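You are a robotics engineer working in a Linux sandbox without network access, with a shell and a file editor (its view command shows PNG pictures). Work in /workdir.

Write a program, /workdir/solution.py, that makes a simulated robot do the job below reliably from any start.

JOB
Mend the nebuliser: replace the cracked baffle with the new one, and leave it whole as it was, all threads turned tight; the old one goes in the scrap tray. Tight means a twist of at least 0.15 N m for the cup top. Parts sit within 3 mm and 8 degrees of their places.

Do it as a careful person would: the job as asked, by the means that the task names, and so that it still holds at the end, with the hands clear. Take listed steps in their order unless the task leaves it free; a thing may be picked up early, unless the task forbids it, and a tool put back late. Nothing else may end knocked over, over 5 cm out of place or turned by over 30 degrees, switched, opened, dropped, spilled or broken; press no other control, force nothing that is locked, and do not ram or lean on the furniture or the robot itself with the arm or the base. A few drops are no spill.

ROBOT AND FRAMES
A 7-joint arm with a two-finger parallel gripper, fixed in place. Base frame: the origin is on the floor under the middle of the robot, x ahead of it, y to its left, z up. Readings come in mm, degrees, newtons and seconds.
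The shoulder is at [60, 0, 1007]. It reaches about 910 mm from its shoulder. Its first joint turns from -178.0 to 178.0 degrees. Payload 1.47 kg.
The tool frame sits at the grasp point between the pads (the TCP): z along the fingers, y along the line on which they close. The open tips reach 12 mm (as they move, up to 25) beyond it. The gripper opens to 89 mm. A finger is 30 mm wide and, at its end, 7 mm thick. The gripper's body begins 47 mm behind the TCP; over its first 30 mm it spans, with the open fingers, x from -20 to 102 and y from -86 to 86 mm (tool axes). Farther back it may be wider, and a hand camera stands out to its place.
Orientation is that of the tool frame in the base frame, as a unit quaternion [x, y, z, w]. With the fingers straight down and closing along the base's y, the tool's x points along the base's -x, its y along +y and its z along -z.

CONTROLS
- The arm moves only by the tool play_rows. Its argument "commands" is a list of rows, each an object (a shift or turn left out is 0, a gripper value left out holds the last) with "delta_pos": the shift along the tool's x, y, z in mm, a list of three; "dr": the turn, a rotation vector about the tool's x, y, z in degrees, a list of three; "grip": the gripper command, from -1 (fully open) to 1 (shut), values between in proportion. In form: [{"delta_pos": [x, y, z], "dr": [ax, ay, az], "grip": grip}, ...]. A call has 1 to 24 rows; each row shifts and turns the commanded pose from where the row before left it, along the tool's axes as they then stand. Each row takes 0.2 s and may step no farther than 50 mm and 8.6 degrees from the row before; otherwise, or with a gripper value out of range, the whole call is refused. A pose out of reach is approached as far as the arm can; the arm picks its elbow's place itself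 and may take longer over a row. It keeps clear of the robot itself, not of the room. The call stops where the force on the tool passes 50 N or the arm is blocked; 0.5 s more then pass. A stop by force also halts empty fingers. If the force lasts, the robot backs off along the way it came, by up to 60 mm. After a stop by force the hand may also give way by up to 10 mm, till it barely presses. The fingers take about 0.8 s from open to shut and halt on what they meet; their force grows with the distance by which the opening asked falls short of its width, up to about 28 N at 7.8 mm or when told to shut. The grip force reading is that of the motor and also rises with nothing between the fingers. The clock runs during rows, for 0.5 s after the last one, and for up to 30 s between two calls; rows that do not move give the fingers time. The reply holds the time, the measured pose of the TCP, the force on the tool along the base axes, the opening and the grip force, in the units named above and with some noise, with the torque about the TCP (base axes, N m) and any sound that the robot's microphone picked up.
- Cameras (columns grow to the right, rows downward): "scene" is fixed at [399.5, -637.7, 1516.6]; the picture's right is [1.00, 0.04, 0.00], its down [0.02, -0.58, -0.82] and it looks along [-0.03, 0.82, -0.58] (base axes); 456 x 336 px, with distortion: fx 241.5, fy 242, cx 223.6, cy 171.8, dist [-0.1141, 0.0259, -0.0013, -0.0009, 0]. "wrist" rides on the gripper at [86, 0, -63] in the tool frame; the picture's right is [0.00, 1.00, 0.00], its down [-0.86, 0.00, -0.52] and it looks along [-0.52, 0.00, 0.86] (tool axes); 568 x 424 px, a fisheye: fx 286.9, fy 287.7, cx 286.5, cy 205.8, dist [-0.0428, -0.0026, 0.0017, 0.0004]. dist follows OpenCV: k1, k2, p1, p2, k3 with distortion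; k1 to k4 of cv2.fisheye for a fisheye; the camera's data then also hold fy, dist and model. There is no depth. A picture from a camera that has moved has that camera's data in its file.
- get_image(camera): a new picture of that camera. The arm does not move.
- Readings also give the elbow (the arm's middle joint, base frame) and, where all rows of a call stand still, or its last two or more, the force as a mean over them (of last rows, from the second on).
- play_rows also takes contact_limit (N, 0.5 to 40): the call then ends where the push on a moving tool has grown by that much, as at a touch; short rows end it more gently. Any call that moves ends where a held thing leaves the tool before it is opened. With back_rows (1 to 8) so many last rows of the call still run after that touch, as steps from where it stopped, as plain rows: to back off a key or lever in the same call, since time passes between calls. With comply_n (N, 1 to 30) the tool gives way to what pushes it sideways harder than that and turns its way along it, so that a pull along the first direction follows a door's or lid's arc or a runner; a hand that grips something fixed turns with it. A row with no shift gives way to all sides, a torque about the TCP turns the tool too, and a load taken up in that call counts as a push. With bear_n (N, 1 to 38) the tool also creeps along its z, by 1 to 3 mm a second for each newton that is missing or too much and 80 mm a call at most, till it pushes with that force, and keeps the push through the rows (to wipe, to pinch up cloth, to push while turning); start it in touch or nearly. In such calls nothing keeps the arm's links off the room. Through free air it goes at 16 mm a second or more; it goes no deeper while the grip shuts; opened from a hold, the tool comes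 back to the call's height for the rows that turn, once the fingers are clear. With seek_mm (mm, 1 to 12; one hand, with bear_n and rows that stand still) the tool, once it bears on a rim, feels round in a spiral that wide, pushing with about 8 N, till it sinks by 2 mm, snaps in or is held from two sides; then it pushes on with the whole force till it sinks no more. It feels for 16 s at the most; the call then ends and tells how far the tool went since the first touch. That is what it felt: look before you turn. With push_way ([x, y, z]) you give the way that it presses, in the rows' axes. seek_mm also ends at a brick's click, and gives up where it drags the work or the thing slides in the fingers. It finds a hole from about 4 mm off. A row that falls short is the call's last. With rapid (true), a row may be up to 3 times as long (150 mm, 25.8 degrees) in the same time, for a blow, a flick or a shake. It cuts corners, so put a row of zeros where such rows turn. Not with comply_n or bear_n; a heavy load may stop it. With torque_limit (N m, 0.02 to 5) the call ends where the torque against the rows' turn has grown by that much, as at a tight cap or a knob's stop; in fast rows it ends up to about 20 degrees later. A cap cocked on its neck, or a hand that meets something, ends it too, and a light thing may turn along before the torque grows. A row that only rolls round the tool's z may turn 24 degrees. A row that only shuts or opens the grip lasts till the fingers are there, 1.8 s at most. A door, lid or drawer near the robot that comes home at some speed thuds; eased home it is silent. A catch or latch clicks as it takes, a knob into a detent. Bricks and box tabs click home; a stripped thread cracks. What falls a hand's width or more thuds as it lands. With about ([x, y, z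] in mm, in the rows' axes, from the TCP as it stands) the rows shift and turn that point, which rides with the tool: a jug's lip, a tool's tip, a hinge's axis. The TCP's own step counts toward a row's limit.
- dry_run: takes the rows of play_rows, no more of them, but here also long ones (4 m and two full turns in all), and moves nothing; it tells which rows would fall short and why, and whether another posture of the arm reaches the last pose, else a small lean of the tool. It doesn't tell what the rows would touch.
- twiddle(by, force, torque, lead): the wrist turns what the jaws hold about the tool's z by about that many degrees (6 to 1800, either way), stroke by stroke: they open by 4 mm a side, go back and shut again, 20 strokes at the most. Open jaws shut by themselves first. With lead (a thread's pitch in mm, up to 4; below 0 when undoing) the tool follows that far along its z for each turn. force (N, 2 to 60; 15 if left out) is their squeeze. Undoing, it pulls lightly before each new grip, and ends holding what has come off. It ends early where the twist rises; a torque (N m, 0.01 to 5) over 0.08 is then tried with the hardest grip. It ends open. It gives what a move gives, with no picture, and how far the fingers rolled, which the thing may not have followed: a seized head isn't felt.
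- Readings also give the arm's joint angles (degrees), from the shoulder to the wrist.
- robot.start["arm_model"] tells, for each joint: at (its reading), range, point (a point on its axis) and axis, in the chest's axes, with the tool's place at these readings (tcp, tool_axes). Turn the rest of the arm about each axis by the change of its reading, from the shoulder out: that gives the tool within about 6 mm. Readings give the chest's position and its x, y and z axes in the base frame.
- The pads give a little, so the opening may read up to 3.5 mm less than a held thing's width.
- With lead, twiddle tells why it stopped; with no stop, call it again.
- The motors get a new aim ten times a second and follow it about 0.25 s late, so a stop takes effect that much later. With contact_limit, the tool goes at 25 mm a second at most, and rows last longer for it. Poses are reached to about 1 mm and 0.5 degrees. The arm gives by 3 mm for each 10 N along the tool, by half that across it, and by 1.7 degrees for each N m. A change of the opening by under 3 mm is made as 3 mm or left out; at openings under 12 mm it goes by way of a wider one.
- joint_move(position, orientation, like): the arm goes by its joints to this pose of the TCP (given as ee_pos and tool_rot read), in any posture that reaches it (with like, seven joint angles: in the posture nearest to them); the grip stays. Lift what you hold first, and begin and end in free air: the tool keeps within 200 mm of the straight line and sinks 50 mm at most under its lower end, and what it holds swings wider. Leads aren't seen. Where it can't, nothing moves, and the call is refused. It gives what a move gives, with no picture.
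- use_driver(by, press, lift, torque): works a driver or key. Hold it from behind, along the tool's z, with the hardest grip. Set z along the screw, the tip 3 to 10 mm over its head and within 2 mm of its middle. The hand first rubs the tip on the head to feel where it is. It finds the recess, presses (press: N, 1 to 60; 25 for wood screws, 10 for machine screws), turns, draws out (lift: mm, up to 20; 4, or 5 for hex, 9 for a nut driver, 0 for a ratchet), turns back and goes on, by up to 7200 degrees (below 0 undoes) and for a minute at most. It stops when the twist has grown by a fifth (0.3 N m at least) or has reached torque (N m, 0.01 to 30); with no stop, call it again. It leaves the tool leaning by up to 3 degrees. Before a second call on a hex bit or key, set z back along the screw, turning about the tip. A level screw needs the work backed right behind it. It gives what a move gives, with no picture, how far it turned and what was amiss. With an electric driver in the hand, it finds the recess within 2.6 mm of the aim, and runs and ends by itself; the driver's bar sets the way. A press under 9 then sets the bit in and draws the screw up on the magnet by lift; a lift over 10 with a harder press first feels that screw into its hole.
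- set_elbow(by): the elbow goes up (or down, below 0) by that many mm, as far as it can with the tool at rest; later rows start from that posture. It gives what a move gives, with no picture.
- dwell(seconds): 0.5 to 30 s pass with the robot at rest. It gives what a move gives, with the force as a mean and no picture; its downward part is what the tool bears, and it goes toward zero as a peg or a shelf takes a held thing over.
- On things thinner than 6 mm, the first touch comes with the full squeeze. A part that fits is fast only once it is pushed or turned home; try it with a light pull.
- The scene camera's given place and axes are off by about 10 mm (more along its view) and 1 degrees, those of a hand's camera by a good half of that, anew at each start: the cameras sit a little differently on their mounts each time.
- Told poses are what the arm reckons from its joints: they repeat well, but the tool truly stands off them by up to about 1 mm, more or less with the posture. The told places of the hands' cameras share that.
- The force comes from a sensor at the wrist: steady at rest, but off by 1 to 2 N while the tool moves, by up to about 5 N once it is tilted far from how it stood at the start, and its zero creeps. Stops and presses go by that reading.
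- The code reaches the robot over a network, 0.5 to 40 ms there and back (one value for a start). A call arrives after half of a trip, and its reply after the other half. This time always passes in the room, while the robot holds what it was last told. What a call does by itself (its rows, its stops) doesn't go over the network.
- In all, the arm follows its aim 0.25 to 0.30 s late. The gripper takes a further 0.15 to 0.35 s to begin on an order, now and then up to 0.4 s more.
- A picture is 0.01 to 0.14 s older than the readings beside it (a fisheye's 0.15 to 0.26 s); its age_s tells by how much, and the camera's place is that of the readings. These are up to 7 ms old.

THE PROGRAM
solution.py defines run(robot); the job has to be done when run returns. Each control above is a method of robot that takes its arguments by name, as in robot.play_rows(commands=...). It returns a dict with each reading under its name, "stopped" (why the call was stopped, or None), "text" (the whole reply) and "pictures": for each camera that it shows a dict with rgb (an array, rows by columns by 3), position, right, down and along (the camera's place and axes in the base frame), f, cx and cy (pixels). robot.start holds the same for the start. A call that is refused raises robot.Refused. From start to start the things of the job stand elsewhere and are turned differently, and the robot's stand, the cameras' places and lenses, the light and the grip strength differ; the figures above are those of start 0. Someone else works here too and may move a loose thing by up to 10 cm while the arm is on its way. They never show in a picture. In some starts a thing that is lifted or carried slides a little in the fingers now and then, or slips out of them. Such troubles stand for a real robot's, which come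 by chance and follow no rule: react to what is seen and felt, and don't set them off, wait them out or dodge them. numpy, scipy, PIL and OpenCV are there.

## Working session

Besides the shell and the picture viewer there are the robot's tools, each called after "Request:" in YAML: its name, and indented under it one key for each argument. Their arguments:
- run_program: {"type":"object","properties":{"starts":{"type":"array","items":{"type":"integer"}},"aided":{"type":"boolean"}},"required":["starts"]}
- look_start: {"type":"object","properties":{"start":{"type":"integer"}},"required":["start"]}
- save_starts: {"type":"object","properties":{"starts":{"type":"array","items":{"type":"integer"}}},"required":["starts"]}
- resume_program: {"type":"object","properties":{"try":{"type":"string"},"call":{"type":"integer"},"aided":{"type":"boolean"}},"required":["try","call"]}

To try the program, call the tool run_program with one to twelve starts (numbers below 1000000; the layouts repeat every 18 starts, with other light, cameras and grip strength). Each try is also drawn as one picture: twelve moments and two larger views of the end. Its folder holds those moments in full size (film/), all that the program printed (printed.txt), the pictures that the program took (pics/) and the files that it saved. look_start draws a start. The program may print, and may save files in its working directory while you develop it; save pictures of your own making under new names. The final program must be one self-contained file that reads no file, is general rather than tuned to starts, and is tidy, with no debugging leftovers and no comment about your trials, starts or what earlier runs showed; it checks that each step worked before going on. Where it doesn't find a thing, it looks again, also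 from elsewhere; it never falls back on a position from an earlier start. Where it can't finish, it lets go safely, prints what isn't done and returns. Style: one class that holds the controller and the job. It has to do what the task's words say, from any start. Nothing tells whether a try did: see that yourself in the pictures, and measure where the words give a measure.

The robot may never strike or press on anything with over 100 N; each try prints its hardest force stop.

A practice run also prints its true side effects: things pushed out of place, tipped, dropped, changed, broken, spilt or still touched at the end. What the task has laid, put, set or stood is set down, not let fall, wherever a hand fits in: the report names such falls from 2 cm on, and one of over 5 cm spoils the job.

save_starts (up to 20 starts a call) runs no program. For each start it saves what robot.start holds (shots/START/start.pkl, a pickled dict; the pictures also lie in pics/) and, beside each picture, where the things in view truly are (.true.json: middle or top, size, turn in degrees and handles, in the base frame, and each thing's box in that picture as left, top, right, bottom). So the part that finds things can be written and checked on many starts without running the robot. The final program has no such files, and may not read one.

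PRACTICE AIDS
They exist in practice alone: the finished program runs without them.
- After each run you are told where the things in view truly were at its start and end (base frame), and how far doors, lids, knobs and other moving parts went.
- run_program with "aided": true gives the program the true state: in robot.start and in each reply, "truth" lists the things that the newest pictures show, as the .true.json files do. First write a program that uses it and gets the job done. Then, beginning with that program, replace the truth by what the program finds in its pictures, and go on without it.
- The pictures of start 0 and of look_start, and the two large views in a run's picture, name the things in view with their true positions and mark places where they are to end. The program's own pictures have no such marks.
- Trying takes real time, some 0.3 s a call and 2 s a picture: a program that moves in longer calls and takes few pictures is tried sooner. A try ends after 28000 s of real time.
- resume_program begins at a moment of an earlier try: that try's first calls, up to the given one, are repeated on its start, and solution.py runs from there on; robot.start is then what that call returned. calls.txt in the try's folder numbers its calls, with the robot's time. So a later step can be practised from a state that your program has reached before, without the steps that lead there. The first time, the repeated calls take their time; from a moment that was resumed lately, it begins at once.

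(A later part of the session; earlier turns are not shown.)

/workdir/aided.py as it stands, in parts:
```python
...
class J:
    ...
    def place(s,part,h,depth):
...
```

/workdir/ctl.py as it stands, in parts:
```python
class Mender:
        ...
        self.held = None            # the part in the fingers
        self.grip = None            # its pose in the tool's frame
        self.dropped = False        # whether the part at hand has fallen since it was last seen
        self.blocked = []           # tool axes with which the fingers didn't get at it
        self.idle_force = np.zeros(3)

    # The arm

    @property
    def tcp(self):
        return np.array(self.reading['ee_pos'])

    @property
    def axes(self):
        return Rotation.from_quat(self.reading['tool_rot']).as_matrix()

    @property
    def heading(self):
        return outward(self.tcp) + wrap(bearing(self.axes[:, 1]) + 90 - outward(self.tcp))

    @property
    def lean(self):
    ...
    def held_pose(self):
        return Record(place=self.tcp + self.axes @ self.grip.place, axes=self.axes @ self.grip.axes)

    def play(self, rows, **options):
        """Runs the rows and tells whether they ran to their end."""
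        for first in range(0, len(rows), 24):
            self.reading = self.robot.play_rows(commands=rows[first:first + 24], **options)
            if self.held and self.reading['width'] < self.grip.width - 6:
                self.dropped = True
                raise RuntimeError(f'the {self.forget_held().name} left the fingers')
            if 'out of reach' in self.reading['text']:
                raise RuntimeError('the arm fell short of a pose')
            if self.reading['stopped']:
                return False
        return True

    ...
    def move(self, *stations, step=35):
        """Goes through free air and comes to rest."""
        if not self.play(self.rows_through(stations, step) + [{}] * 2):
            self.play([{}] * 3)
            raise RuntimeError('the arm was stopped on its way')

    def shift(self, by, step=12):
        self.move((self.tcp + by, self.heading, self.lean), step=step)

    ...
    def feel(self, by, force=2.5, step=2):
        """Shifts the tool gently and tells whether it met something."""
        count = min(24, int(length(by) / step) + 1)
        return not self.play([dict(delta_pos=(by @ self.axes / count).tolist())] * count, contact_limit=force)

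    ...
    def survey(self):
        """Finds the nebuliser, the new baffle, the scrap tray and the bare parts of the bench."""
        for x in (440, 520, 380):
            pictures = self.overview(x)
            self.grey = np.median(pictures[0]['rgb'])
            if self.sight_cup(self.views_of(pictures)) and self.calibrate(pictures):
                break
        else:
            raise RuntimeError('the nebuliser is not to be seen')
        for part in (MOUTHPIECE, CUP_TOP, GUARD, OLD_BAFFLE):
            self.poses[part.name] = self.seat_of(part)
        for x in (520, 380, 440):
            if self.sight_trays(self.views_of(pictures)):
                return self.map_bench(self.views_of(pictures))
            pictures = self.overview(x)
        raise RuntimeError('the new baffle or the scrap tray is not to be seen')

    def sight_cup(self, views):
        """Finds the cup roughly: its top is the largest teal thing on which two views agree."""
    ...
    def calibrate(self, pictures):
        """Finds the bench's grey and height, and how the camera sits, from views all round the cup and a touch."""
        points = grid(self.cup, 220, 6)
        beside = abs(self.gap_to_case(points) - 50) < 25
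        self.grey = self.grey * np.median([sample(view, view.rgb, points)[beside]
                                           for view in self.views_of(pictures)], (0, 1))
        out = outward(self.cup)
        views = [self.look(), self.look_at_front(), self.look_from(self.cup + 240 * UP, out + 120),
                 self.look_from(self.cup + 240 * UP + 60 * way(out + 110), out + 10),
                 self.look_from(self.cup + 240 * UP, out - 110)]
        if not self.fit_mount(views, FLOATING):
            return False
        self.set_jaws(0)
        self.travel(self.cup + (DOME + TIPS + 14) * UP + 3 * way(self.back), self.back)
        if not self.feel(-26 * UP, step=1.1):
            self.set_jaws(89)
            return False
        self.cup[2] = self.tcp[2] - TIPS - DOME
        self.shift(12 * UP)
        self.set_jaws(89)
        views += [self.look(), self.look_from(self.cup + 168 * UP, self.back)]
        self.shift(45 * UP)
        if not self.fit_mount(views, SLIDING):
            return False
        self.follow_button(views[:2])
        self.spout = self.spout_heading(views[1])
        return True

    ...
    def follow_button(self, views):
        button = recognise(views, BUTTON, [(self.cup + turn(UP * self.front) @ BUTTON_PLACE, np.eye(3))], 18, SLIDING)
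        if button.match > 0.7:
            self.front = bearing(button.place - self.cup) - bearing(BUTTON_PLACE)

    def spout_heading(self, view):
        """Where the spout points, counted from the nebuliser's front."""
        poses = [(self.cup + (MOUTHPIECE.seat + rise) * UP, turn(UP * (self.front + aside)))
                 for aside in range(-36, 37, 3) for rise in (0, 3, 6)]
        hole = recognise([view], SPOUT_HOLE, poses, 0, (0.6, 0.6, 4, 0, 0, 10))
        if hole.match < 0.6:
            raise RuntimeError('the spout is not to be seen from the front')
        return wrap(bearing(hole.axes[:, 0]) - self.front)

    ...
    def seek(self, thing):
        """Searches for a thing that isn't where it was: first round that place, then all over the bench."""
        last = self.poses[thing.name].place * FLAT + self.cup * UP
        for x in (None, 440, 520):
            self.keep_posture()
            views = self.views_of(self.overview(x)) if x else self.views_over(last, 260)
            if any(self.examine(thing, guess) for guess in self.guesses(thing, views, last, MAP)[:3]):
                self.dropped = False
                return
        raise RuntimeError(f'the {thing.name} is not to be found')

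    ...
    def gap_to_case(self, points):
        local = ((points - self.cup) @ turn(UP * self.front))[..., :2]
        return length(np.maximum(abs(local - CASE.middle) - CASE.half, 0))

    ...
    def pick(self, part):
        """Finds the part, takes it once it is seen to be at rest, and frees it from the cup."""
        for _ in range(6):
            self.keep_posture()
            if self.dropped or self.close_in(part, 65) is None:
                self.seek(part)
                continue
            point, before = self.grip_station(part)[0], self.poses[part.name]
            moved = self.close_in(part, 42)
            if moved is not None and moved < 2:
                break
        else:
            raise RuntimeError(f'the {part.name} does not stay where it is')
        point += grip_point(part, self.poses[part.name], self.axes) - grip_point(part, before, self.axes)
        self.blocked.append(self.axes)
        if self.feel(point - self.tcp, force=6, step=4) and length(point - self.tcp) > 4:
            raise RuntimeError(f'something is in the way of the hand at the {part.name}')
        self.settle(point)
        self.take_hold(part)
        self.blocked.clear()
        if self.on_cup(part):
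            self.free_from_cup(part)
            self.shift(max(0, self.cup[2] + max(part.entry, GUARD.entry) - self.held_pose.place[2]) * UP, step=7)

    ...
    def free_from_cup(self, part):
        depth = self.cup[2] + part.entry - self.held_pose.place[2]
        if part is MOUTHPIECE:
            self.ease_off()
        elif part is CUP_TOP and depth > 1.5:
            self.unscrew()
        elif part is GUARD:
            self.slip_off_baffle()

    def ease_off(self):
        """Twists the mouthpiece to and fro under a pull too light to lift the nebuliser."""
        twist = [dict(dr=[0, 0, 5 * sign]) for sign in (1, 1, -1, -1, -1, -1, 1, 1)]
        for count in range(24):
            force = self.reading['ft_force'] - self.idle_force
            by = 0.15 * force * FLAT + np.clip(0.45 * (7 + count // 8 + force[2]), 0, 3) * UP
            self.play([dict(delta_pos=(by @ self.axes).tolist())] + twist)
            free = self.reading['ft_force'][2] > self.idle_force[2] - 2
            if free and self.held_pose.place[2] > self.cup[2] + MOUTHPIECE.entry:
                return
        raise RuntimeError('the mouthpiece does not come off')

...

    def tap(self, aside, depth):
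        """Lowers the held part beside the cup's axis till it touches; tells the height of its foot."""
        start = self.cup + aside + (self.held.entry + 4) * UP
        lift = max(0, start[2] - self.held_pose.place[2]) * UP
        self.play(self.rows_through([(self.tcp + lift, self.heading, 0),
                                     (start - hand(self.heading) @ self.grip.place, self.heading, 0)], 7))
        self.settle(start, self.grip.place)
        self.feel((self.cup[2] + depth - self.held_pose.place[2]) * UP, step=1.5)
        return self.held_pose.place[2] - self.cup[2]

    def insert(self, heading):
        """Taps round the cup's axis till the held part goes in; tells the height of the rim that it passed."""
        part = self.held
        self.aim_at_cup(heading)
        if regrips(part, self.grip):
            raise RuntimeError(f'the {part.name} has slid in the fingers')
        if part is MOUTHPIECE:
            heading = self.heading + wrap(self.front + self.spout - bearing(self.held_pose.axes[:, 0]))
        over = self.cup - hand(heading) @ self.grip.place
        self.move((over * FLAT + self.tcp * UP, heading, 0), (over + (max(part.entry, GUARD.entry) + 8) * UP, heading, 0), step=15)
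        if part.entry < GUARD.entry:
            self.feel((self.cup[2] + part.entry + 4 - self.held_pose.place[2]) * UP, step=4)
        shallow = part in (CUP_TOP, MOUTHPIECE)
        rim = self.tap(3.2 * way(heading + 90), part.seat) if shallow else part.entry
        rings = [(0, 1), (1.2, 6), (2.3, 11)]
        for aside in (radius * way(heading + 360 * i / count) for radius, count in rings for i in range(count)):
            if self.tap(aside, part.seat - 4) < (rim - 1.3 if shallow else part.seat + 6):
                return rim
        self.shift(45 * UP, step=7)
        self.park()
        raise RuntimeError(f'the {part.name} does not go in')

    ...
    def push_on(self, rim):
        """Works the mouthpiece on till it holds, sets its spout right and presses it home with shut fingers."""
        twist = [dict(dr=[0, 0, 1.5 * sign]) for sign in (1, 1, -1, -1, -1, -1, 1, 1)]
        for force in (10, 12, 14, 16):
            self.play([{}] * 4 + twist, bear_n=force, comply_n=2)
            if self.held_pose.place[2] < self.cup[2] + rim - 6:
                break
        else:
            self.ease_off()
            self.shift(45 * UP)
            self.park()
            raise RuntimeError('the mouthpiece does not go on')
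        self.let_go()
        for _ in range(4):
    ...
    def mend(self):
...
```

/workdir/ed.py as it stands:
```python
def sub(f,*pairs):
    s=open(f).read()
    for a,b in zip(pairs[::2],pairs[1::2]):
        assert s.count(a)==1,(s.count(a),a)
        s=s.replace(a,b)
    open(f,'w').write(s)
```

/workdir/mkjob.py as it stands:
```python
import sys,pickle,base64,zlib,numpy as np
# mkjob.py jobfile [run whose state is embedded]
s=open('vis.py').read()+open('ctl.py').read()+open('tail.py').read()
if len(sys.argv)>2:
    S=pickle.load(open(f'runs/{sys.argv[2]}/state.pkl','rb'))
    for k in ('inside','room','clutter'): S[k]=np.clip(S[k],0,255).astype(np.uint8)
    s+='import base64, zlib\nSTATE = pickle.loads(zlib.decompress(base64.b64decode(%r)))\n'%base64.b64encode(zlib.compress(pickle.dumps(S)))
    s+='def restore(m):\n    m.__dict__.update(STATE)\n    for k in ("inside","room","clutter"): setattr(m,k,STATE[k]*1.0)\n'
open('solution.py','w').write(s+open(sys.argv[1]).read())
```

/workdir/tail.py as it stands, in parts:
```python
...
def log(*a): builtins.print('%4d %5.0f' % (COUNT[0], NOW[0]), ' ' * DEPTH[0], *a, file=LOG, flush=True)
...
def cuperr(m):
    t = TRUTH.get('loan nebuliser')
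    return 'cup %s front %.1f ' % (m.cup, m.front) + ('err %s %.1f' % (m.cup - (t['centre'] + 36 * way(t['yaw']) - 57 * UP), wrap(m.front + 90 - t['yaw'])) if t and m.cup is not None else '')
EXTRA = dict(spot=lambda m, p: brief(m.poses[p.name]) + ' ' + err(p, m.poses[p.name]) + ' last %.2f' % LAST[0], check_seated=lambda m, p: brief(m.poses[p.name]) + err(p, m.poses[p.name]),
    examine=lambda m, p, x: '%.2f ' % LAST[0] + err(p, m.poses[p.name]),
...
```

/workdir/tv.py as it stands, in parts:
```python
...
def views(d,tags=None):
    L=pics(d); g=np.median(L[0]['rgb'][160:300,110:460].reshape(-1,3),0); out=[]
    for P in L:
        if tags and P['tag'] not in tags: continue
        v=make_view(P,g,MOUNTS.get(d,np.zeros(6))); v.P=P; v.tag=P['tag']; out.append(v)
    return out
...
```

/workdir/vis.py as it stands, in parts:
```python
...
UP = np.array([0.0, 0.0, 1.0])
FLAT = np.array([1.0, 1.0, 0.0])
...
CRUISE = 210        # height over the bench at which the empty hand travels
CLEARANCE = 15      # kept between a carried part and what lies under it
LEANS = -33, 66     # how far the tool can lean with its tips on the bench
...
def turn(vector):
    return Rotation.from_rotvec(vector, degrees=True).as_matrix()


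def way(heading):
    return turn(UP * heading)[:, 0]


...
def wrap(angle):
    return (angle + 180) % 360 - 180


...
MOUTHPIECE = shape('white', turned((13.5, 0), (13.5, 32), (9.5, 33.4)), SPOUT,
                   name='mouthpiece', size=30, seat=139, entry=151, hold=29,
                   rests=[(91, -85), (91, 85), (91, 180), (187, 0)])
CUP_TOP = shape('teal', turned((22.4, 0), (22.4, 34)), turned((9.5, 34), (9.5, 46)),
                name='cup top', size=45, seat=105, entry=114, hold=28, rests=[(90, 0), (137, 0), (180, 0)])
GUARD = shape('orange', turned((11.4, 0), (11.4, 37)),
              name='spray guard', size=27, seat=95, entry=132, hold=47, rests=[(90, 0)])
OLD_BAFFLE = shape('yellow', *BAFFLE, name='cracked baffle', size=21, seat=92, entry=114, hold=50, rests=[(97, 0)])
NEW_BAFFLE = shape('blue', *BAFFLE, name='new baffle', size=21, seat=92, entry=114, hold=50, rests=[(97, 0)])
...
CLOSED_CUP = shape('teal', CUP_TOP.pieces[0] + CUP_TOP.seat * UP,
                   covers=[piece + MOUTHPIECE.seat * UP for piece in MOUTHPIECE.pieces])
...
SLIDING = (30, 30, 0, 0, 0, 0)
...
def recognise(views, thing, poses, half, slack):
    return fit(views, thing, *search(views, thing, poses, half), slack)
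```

```bash
cd /workdir && cp ctl.py old/ctl20.py && cp vis.py old/vis20.py && python - <<'E'
from ed import sub
sub('ctl.py',
'''        """Taps round the cup's axis till the held part goes in; tells the height of the rim that it passed."""
''','''        """Sets the held part onto the cup, feeling round if it lands on a rim; tells that rim's height."""
''',
'''        self.move((over * FLAT + self.tcp * UP, heading, 0), (over + (max(part.entry, GUARD.entry) + 8) * UP, heading, 0), step=15)
''','''        self.move((over * FLAT + self.tcp * UP, heading, 0),
                  (over + (max(part.entry, GUARD.entry) + 8) * UP, heading, 0), step=15)
''',
'''        shallow = part in (CUP_TOP, MOUTHPIECE)
        rim = self.tap(3.2 * way(heading + 90), part.seat) if shallow else part.entry
        rings = [(0, 1), (1.2, 6), (2.3, 11)]
        for aside in (radius * way(heading + 360 * i / count) for radius, count in rings for i in range(count)):
            if self.tap(aside, part.seat - 4) < (rim - 1.3 if shallow else part.seat + 6):
                return rim
''','''        shallow = part is CUP_TOP or part is MOUTHPIECE
        rim = self.tap(3.2 * way(heading + 90)) if shallow else part.entry
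        entered = rim - 1.3 if shallow else part.seat + 6
        if self.tap(np.zeros(3)) > entered:
            self.play([{}] * 4, bear_n=6, seek_mm=4)
        if self.foot_height < entered:
            return rim
''',
'''    def tap(self, aside, depth):''','''    def tap(self, aside):''',
'''        self.feel((self.cup[2] + depth - self.held_pose.place[2]) * UP, step=1.5)
        return self.held_pose.place[2] - self.cup[2]
''','''        self.feel((self.held.seat - 4 - self.foot_height) * UP, step=1.5)
        return self.foot_height
''',
'''            self.feel((self.cup[2] + part.entry + 4 - self.held_pose.place[2]) * UP, step=4)''',
'''            self.feel((part.entry + 4 - self.foot_height) * UP, step=4)''',
'''            if self.held_pose.place[2] < self.cup[2] + rim - 6:''','''            if self.foot_height < rim - 6:''',
'''            if free and self.held_pose.place[2] > self.cup[2] + MOUTHPIECE.entry:''','''            if free and self.foot_height > MOUTHPIECE.entry:''',
'''        depth = self.cup[2] + part.entry - self.held_pose.place[2]
        if part is MOUTHPIECE:
            self.ease_off()
        elif part is CUP_TOP and depth > 1.5:''','''        if part is MOUTHPIECE:
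            self.ease_off()
        elif part is CUP_TOP and self.foot_height < part.entry - 1.5:''',
'''            self.shift(max(0, self.cup[2] + max(part.entry, GUARD.entry) - self.held_pose.place[2]) * UP, step=7)''',
'''            self.shift(max(0, max(part.entry, GUARD.entry) - self.foot_height) * UP, step=7)''',
'''    def play(self, rows, **options):''','''    @property
    def foot_height(self):
        """How high over the bench the held part's foot is."""
        return self.held_pose.place[2] - self.cup[2]

    def play(self, rows, **options):''',
'''    def spout_heading(self, view):
        """Where the spout points, counted from the nebuliser's front."""
''','''    def spout_heading(self, view):
        """Where the spout points, counted from the nebuliser's front."""
        cup = recognise([view], CLOSED_CUP, [(self.cup, turn(UP * self.front))], 9, SLIDING)
        if cup.match > 0.7:
            self.cup = cup.place
            self.follow_button([view])
''',
'''        self.follow_button(views[:2])
        self.spout = self.spout_heading(views[1])''','''        self.follow_button(views[:2])
        self.spout = self.spout_heading(views[1])''')
sub('tail.py',"EXTRA = dict(","EXTRA = dict(spout_heading=lambda m, v: cuperr(m) + ' true %.1f' % wrap(TRUTH['mouthpiece']['yaw'] - TRUTH['loan nebuliser']['yaw']) if TRUTH else '', ")
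E
cat runs/020_start24/log.txt | cut -c1-190 | head -150; cat ds.py m1.py
```

```text
   0     0  > get_ready [  68  -34  -33  114  -18   95 -142]
   1     4  > survey 
   5     8   > sight_cup [view,view] 
   5     8   < sight_cup [view,view] = False 
   9    14   > sight_cup [view,view] 
   9    14   < sight_cup [view,view] = False 
  13    19   > sight_cup [view,view] 
  15    22    < find_nebuliser teal = True cup [431.4 -94.2 737.4] front 148.4 err [ 6.5 -1.7 -2.6] 0.4
  15    22   < sight_cup [view,view] = True 
  15    22   > calibrate [.,.] 
  24    38    < fit_mount [view,view,view] [30,30,30] = True 0.90 [-2.8  4.9 -1.4 -0.5  0.3  0.5] cup [425.1 -91.4 740.2] front 148.4 err [0.1 1.1 0.2] 0.4
  33    54    < fit_mount [view,view,view] [30,30,0] = True 0.91 [-3.6  4.3 -0.9 -0.6  0.5  0.4] cup [425.  -91.6 740. ] front 148.4 err [ 0.1  1.  -0. ] 0.4
  33    54    < spout_heading view = -0.4 
  33    54   < calibrate [.,.] = True 
  33    54   < sight_trays [view,view] = True at [ 493.5 -306.4  740. ] m=0.69 at [540. 186. 744.] m=-1.00
  33    54  > take_off mouthpiece 
  33    54   > pick mouthpiece [ 12 -18 -24 136  -9  61  25]
  33    54    < grip_station mouthpiece = [[425.  -91.6 908. ],-32.2,0] 
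  36    58    < spot mouthpiece = 0.8 at [425.5 -92.  879. ] m=0.84 err [ 0.3 -0.9  0.8] tilt 0/0 yaw 1 last 0.84
  36    58    < grip_station mouthpiece = [[425.5 -92.  908. ],-30.9,0] 
  36    58    < grip_station mouthpiece = [[425.5 -92.  908. ],-30.9,0] 
  38    60    < spot mouthpiece = 0.7 at [425.  -91.6 879. ] m=0.93 err [-0.1 -0.4  0.8] tilt 0/0 yaw 0 last 0.93
  41    64    < take_hold mouthpiece = None [-0.3 -0.  29. ] 26.9
  45    74    # [424.5 -91.4 919.1] 26.9 ['heard: pop']
  47    77   > park 
  47    77    < free_spot -0.1 = [[ 378. -222.  740.],-34.9] 
  49    84    > set_down 0 [  1   9 -35 144  10  30  -7]
  50    84     < follow_grip view = None [-0.3 -0.  29.1] m=0.73 err [ 0.  -0.3  0.1] tilt 2/1 yaw 0
  55    90     < spot mouthpiece = 0.6 at [ 386.2 -228.6  740. ] m=0.95 err [0.2 0.1 0.8] tilt 0/0 yaw -1 last 0.95
  55    90    < set_down 0 = True 
  55    90  > take_off cup top 
  55    90   > pick cup top [  6   1 -41 143   1  37   0]
  55    90    > get_ready [  6   1 -41 143   1  37   0]
  57    94    < grip_station cup top = [[425.  -91.6 873. ],-154.1,0] 
  60   101    < spot cup top = 0.5 at [424.9 -91.4 845. ] m=0.91 err [-0.1  0.6 -0. ] tilt 0/0 last 0.91
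  60   101    < grip_station cup top = [[424.9 -91.4 873. ],-154.1,0] 
  60   101    < grip_station cup top = [[424.9 -91.4 873. ],-154.1,0] 
  62   102    < spot cup top = 0.1 at [425.  -91.5 845. ] m=0.94 err [0.  0.5 0. ] tilt 0/0 last 0.94
  64   106    < take_hold cup top = None [ 0.3 -0.  28. ] 44.8
  70   119    < take_hold cup top = None [ 0.5  0.  28. ] 43.7
  76   132    < take_hold cup top = None [ 0.3  0.  28.3] 44.8
  80   140   > park 
  80   140    < free_spot -0.1 = [[414. 120. 740.],108.7] 
  82   147    > set_down 0 [ 20   3  -1 149   0  28 -90]
  83   147     < follow_grip view = None [ 0.3  0.  28.3] m=0.84 err [ 0.1 -0.3  0.8] tilt 0/1
  88   153     < spot cup top = 0.6 at [414.  119.5 740. ] m=0.97 err [ 1.  -0.5  0. ] tilt 0/0 last 0.97
  88   153    < set_down 0 = True 
  88   153  > take_off spray guard 
  88   153   > pick spray guard [ 19  -4   0 148   0  36 -90]
  88   153    < grip_station spray guard = [[425.  -91.6 882. ],-32.2,0] 
  91   160    < spot spray guard = 0.9 at [424.1 -91.5 835. ] m=1.00 err [-0.9  0.5  0.5] tilt 0/0 last 1.00
  91   160    < grip_station spray guard = [[424.1 -91.5 882. ],-32.2,0] 
  91   160    < grip_station spray guard = [[424.1 -91.5 882. ],-32.2,0] 
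  93   161    < spot spray guard = 0.3 at [424.4 -91.5 835. ] m=1.00 err [-0.6  0.5  0.5] tilt 0/0 last 1.00
  95   165    < take_hold spray guard = None [ 0.1  0.  47. ] 22.7
  95   165    > slip_off_baffle 
  98   169   > park 
  98   169    < free_spot -0.1 = [[396. 228. 740.],-25.8] 
 100   178    > set_down 0 [  9   6  25 142  -4  33  64]
 101   178     < follow_grip view = None [ 0.1 -0.  46.8] m=1.00 err [ 0.4 -0.3  0.2] tilt 0/0
 106   184     < spot spray guard = 0.8 at [396.7 229.  740. ] m=1.00 err [-0.3  0.   0.5] tilt 0/0 last 1.00
 106   184    < set_down 0 = True 
 106   184  > scrap cracked baffle 
 106   184   > pick cracked baffle [  8   0  26 140   0  40  60]
 106   184    < grip_station cracked baffle = [[425.  -91.6 882. ],-32.2,0] 
 109   189    < spot cracked baffle = 1.0 at [424.1 -91.9 832. ] m=0.91 err [0.1 0.1 0. ] tilt 0/0 last 0.91
 109   189    < grip_station cracked baffle = [[424.1 -91.9 882. ],-32.2,0] 
 109   189    < grip_station cracked baffle = [[424.1 -91.9 882. ],-32.2,0] 
 111   190    < spot cracked baffle = 0.8 at [424.9 -91.8 832. ] m=1.00 err [0.9 0.2 0. ] tilt 0/0 last 1.00
 113   194    < take_hold cracked baffle = None [ 0.2 -0.  50.1] 14.8
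 117   203   < spot scrap tray = 4.9 at [ 495.8 -310.7  740. ] m=0.77 err [ 0.8 -0.7 -0. ] tilt 0/0 last 0.74
 117   203   > set_down 4 [-22  21 -14 113   7  47  -5]
 118   203    < follow_grip view = None [ 0.1  0.  48.8] m=0.83 err [ 0.8 -0.7  0.8] tilt 0/1
 123   210    < spot cracked baffle = 0.6 at [ 491.7 -306.   744. ] m=0.88 err [-0.3 -0.  -0. ] tilt 0/0 last 0.88
 123   210   < set_down 4 = True 
 124   210   < spot scrap tray = 0.4 at [ 496.1 -310.4  740. ] m=0.82 err [ 1.1 -0.4 -0. ] tilt 0/0 last 0.82
 124   210  > put_on new baffle 
 124   210   > pick new baffle [-22  20 -15 112   6  49  -4]
 124   210    < grip_station new baffle = [[540. 186. 794.],21.2,0] 
 126   216    < spot new baffle = 3.2 at [538.4 183.2 744. ] m=1.00 err [ 0.4 -0.8 -0. ] tilt 0/0 last 1.00
 126   216    < grip_station new baffle = [[538.4 183.2 794. ],21.0,0] 
 126   216    < grip_station new baffle = [[538.4 183.2 794. ],21.0,0] 
 128   218    < spot new baffle = 0.4 at [538.2 183.7 744. ] m=1.00 err [ 0.2 -0.3 -0. ] tilt 0/0 last 1.00
 133   224    < take_hold new baffle = None [ 0.4  0.  50.2] 14.8
 133   224   > insert -32.2 
 136   232     < follow_grip view = None [ 0.3  0.1 50.2] m=1.00 err [-0.3 -0.  -0.1] tilt 0/1
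 136   232    < aim_at_cup -32.2 = None cup [424.2 -91.5 740. ] front 148.8 err [ 0.2  1.  -0. ] 0.8
 143   242    < tap [ 0. -0.  0.] 88 = 91.9 [-0.3  0.5 91.9] [-0.1, -0.3, 0.4]
 143   242   < insert -32.2 = 114 
 149   251   < check_seated new baffle = None at [424.2 -91.5 831.1] m=0.97err [ 0.2 -0.5 -0.9] tilt 0/0
 149   251  > put_on spray guard 
 149   251   > pick spray guard [-14 -17  -1 137   0  61  57]
 149   251    < grip_station spray guard = [[396.7 229.  787. ],34.2,0] 
 152   257    < spot spray guard = None at [396.7 229.  740. ] m=1.00 err [-71.3 -26.   -0.5] tilt 0/0 last 0.00
 152   257    > seek spray guard 
 156   262     < guesses spray guard [view,view] [396.7 229.  740. ] [[[ -90. -690.    0.]
  [ -90. -687.    0.]
  [ -90. -684.    0.]
  ...
  [ -90.  684.    0.]
  [ -90.  687.    0.]
  [ -90.  690.    0.]]

 [[ -87. -690.    0.]
  [ -87. -687.    0.]
  [ -87. -684.    0.]
  ...
  [ -87.  684.    0.]
  [ -87.  687.    0.]
  [ -87.  690.    0.]]

 [[ -84. -690.    0.]
  [ -84. -687.    0.]
  [ -84. -684.    0.]
  ...
  [ -84.  684.    0.]
  [ -84.  687.    0.]
  [ -84.  690.    0.]]

 ...

 [[1284. -690.    0.]
  [1284. -687.    0.]
  [1284. -684.    0.]
  ...
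  [1284.  684.    0.]
  [1284.  687.    0.]
  [1284.  690.    0.]]

 [[1287. -690.    0.]
  [1287. -687.    0.]
  [1287. -684.    0.]
  ...
  [1287.  684.    0.]
  [1287.  687.    0.]
  [1287.  690.    0.]]

 [[1290. -690.    0.]
  [1290. -687.    0.]
  [1290. -684.    0.]
  ...
  [1290.  684.    0.]
  [1290.  687.    0.]
  [1290.  690.    0.]]] = [[480. 261. 768.],[ 489. -309.  758.],[ 489. -381.  748.]] 
 160   267      < guesses spray guard [view,view] [480. 261. 768.] [[[423. 204.   0.]
  [423. 207.   0.]
  [423. 210.   0.]
  ...
  [423. 312.   0.]
  [423. 315.   0.]
import pickle,glob,cv2,numpy as np
from mont import mont
def pics(d):
    d=glob.glob(f'runs/*{d}')[-1] if not d.startswith('runs') else d
    L=pickle.load(open(d+'/pics.pkl','rb'))
    for P in L: P['rgb']=cv2.imdecode(P['png'],1); P['run']=d
    return L
def bgr(P,label=True):
    im=np.ascontiguousarray(P['rgb'][...,::-1])
    if label: cv2.putText(im,P['run'][5:]+' '+P['tag'],(5,18),0,.6,(0,255,255),1)
    return im
from ds import *
import sys
L=pics(sys.argv[1])
print([(i,P['tag']) for i,P in enumerate(L)])
idx=eval(sys.argv[2])
mont([bgr(L[i]) for i in idx],'pics/m.png',cols=int(sys.argv[3]) if len(sys.argv)>3 else 3,scale=float(sys.argv[4]) if len(sys.argv)>4 else 1)
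```

```bash
cd /workdir && grep -c "sight_cup.*False" runs/0{18,19,20}*/log.txt | grep -v ":0"; cat t_map.py | head -30; python m1.py 020_start24 "range(6)" 2 1 | cut -c1-200
```

```text
runs/019_start20/log.txt:1
runs/020_start24/log.txt:2
from ds import *
import sys,time
exec(open('vis.py').read()+open('ctl.py').read())
np.set_printoptions(precision=0,suppress=True)
def mender(d):
    L=pics(d); S=pickle.load(open(L[0]['run']+'/state.pkl','rb'))
    m=Mender(Record(start=dict(ee_pos=[500,0,1000],tool_rot=[1,0,0,0],width=27)))
    K=L[0]['known']['loan nebuliser']
    m.cup=np.array(K['centre'])*FLAT+36*way(K['yaw'])+740*UP; m.front=K['yaw']-90; m.grey=S['grey']; m.mount=S['mount']
    for p in (MOUTHPIECE,CUP_TOP,GUARD,OLD_BAFFLE): m.poses[p.name]=m.seat_of(p)
    V=m.views_of(L[:2]); assert m.sight_trays(V); m.map_bench(V)
    return m,L
if __name__=='__main__':
  ims=[]
  for d in sorted([x for a in sys.argv[1:] for x in glob.glob(f'runs/{a}*')],key=lambda d:int(d.split('start')[1])%18):
    m,L=mender(d); out=[]; t=time.time()
    for p in (MOUTHPIECE,CUP_TOP,GUARD):
        pt,h,l=m.grip_station(p); A=hand(h,l); pose=m.poses[p.name]
        m.held=p; m.grip=Record(place=(pose.place-pt)@A,axes=A.T@pose.axes); m.grip.width=width_in(p,m.grip.axes)
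        m.reading.update(ee_pos=pt,tool_rot=Rotation.from_matrix(hand(h+280*(p is CUP_TOP))).as_quat(),width=m.grip.width)
        s,h2=m.free_spot(0); A=hand(h2); m.poses[p.name]=Record(place=s-m.foot_offset(A)+A@m.grip.place,axes=A@m.grip.axes); m.held=None
        out.append((regrips(p,m.grip),int(length((s-m.cup))),int(m.inside[cells(s)]),int(h2-outward(s))))
    print(d[5:],'%.2f'%m.poses['scrap tray'].match,out,[round(float(m.best_grip(p,m.poses[p.name]).cost),2) for p in (MOUTHPIECE,CUP_TOP,GUARD,NEW_BAFFLE)],'%.1fs'%(time.time()-t))
    r=m.relief(3); im=np.dstack([np.clip(r,0,255),np.clip(r*3,0,255),np.clip(r*3,0,255)]); im[...,0]+=np.clip(m.room,0,60)*2*(r==0); im[...,2]+=(m.inside==0)*80*(r==0)
    ims.append(im.astype(np.uint8)[::-1,::-1][60:380])
  mont(ims,'pics/m.png',cols=5,scale=.7)
[(0, '3'), (1, '5'), (2, '7'), (3, '9'), (4, '11'), (5, '13'), (6, '15'), (7, '16'), (8, '18'), (9, '20'), (10, '22'), (11, '24'), (12, '30'), (13, '32'), (14, '36'), (15, '38'), (16, '50'), (17, '55'
```

View /workdir/pics/m.png

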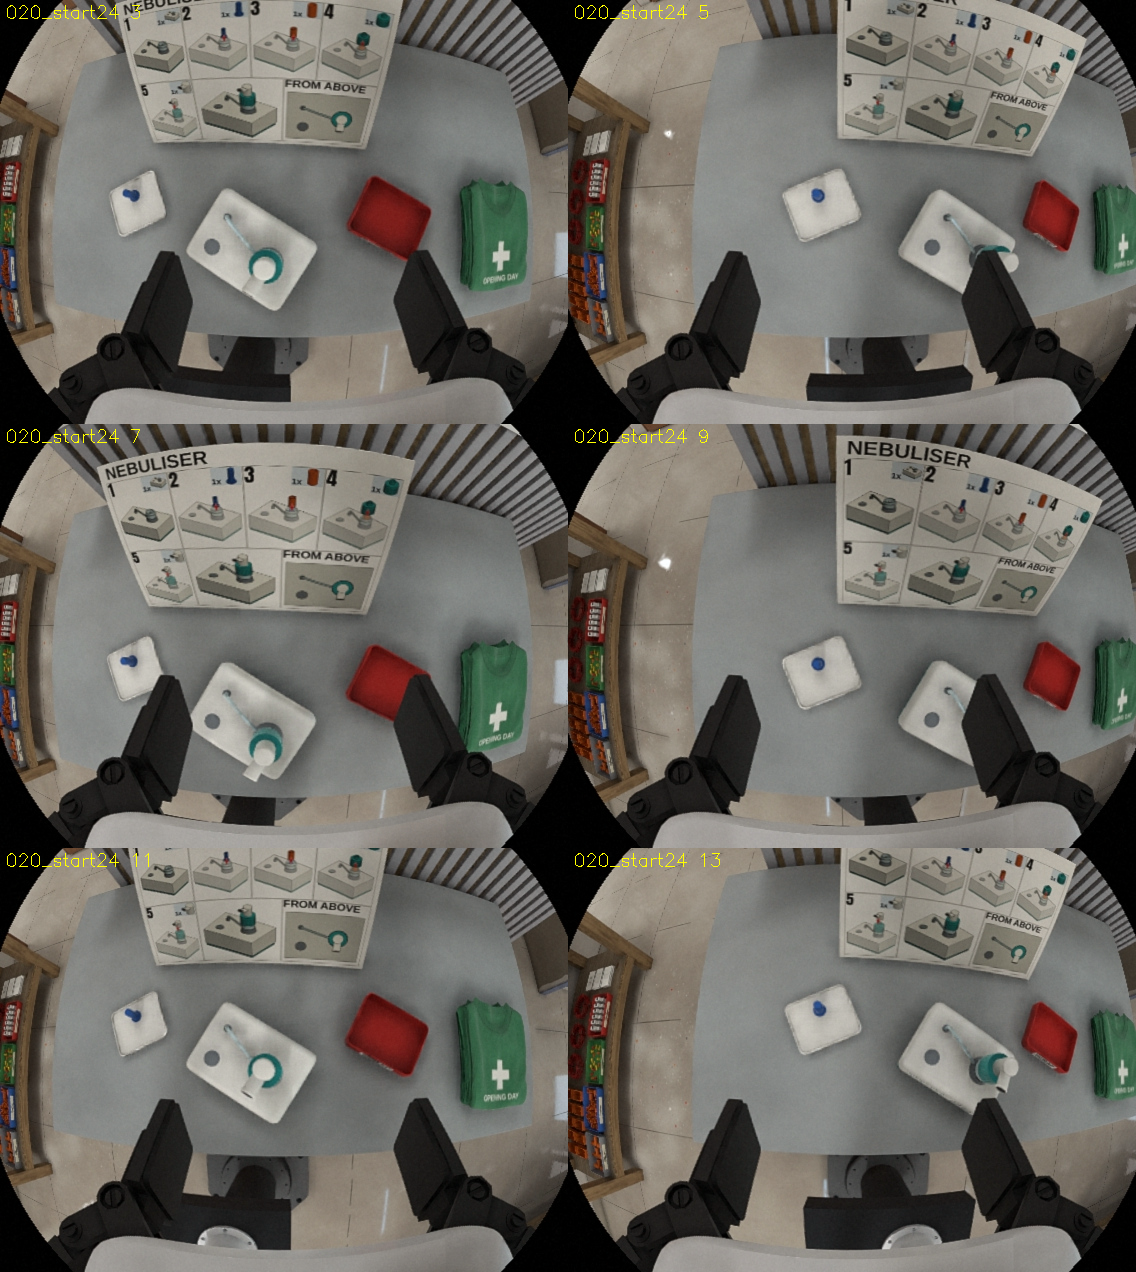

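```bash
cd /workdir && python - <<'E'
from ed import sub
sub('ctl.py','for x in (440, 520, 380):','for x in OVERVIEWS:','for x in (520, 380, 440):','for x in reversed(OVERVIEWS):','for x in (None, 440, 520):','for x in (None, *OVERVIEWS[:2]):')
sub('vis.py','CLEARANCE = 15 ','OVERVIEWS = 385, 470, 330    # how far ahead the tool stands to look over the bench\nCLEARANCE = 15 ')
E
cat > j_drop.py <<'E'
BUDGET = 900
CASES = [('off', MOUTHPIECE), ('off', CUP_TOP), ('off', GUARD), ('off', OLD_BAFFLE), ('on', NEW_BAFFLE), ('on', GUARD), ('on', CUP_TOP), ('on', MOUTHPIECE)]
def job(m):
    rng = np.random.default_rng(int(abs(sum(m.tcp)) * 10) + SEED)
    plan = {(CASES[i][0], CASES[i][1].name): rng.uniform(0.1, 1) for i in rng.choice(8, NDROP, replace=False)}
    log('PLAN', plan)
    phase = ['off']; incarry = [False]
    put_on, carry, play = m.put_on, m.carry, m.play
    def _put(p): phase[0] = 'on'; return put_on(p)
    def _carry(*a, **k):
        incarry[0] = True
        try: return carry(*a, **k)
        finally: incarry[0] = False
    def _play(rows, **o):
        if incarry[0] and m.held and (phase[0], m.held.name) in plan:
            f = plan.pop((phase[0], m.held.name)); k = max(3, int(f * (len(rows) - 2)))
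            rows = [dict(r) for r in rows[:k]]; rows[max(0, k - 2)]['grip'] = float(1 - (m.reading['width'] + 6) / 44.5)
            for i in range(0, len(rows), 24): m.reading = m.robot.play_rows(commands=rows[i:i + 24])
            log('DROP', m.held.name, m.held_pose.place - m.cup * UP, 'gap to case %.0f' % m.gap_to_case(m.held_pose.place))
            return play([dict(grip=1)])
        return play(rows, **o)
    m.put_on, m.carry, m.play = _put, _carry, _play
    m.mend()
SEED = 0; NDROP = 2
E
python mkjob.py j_drop.py && python -c "import solution"
```

```text
(no output)
```

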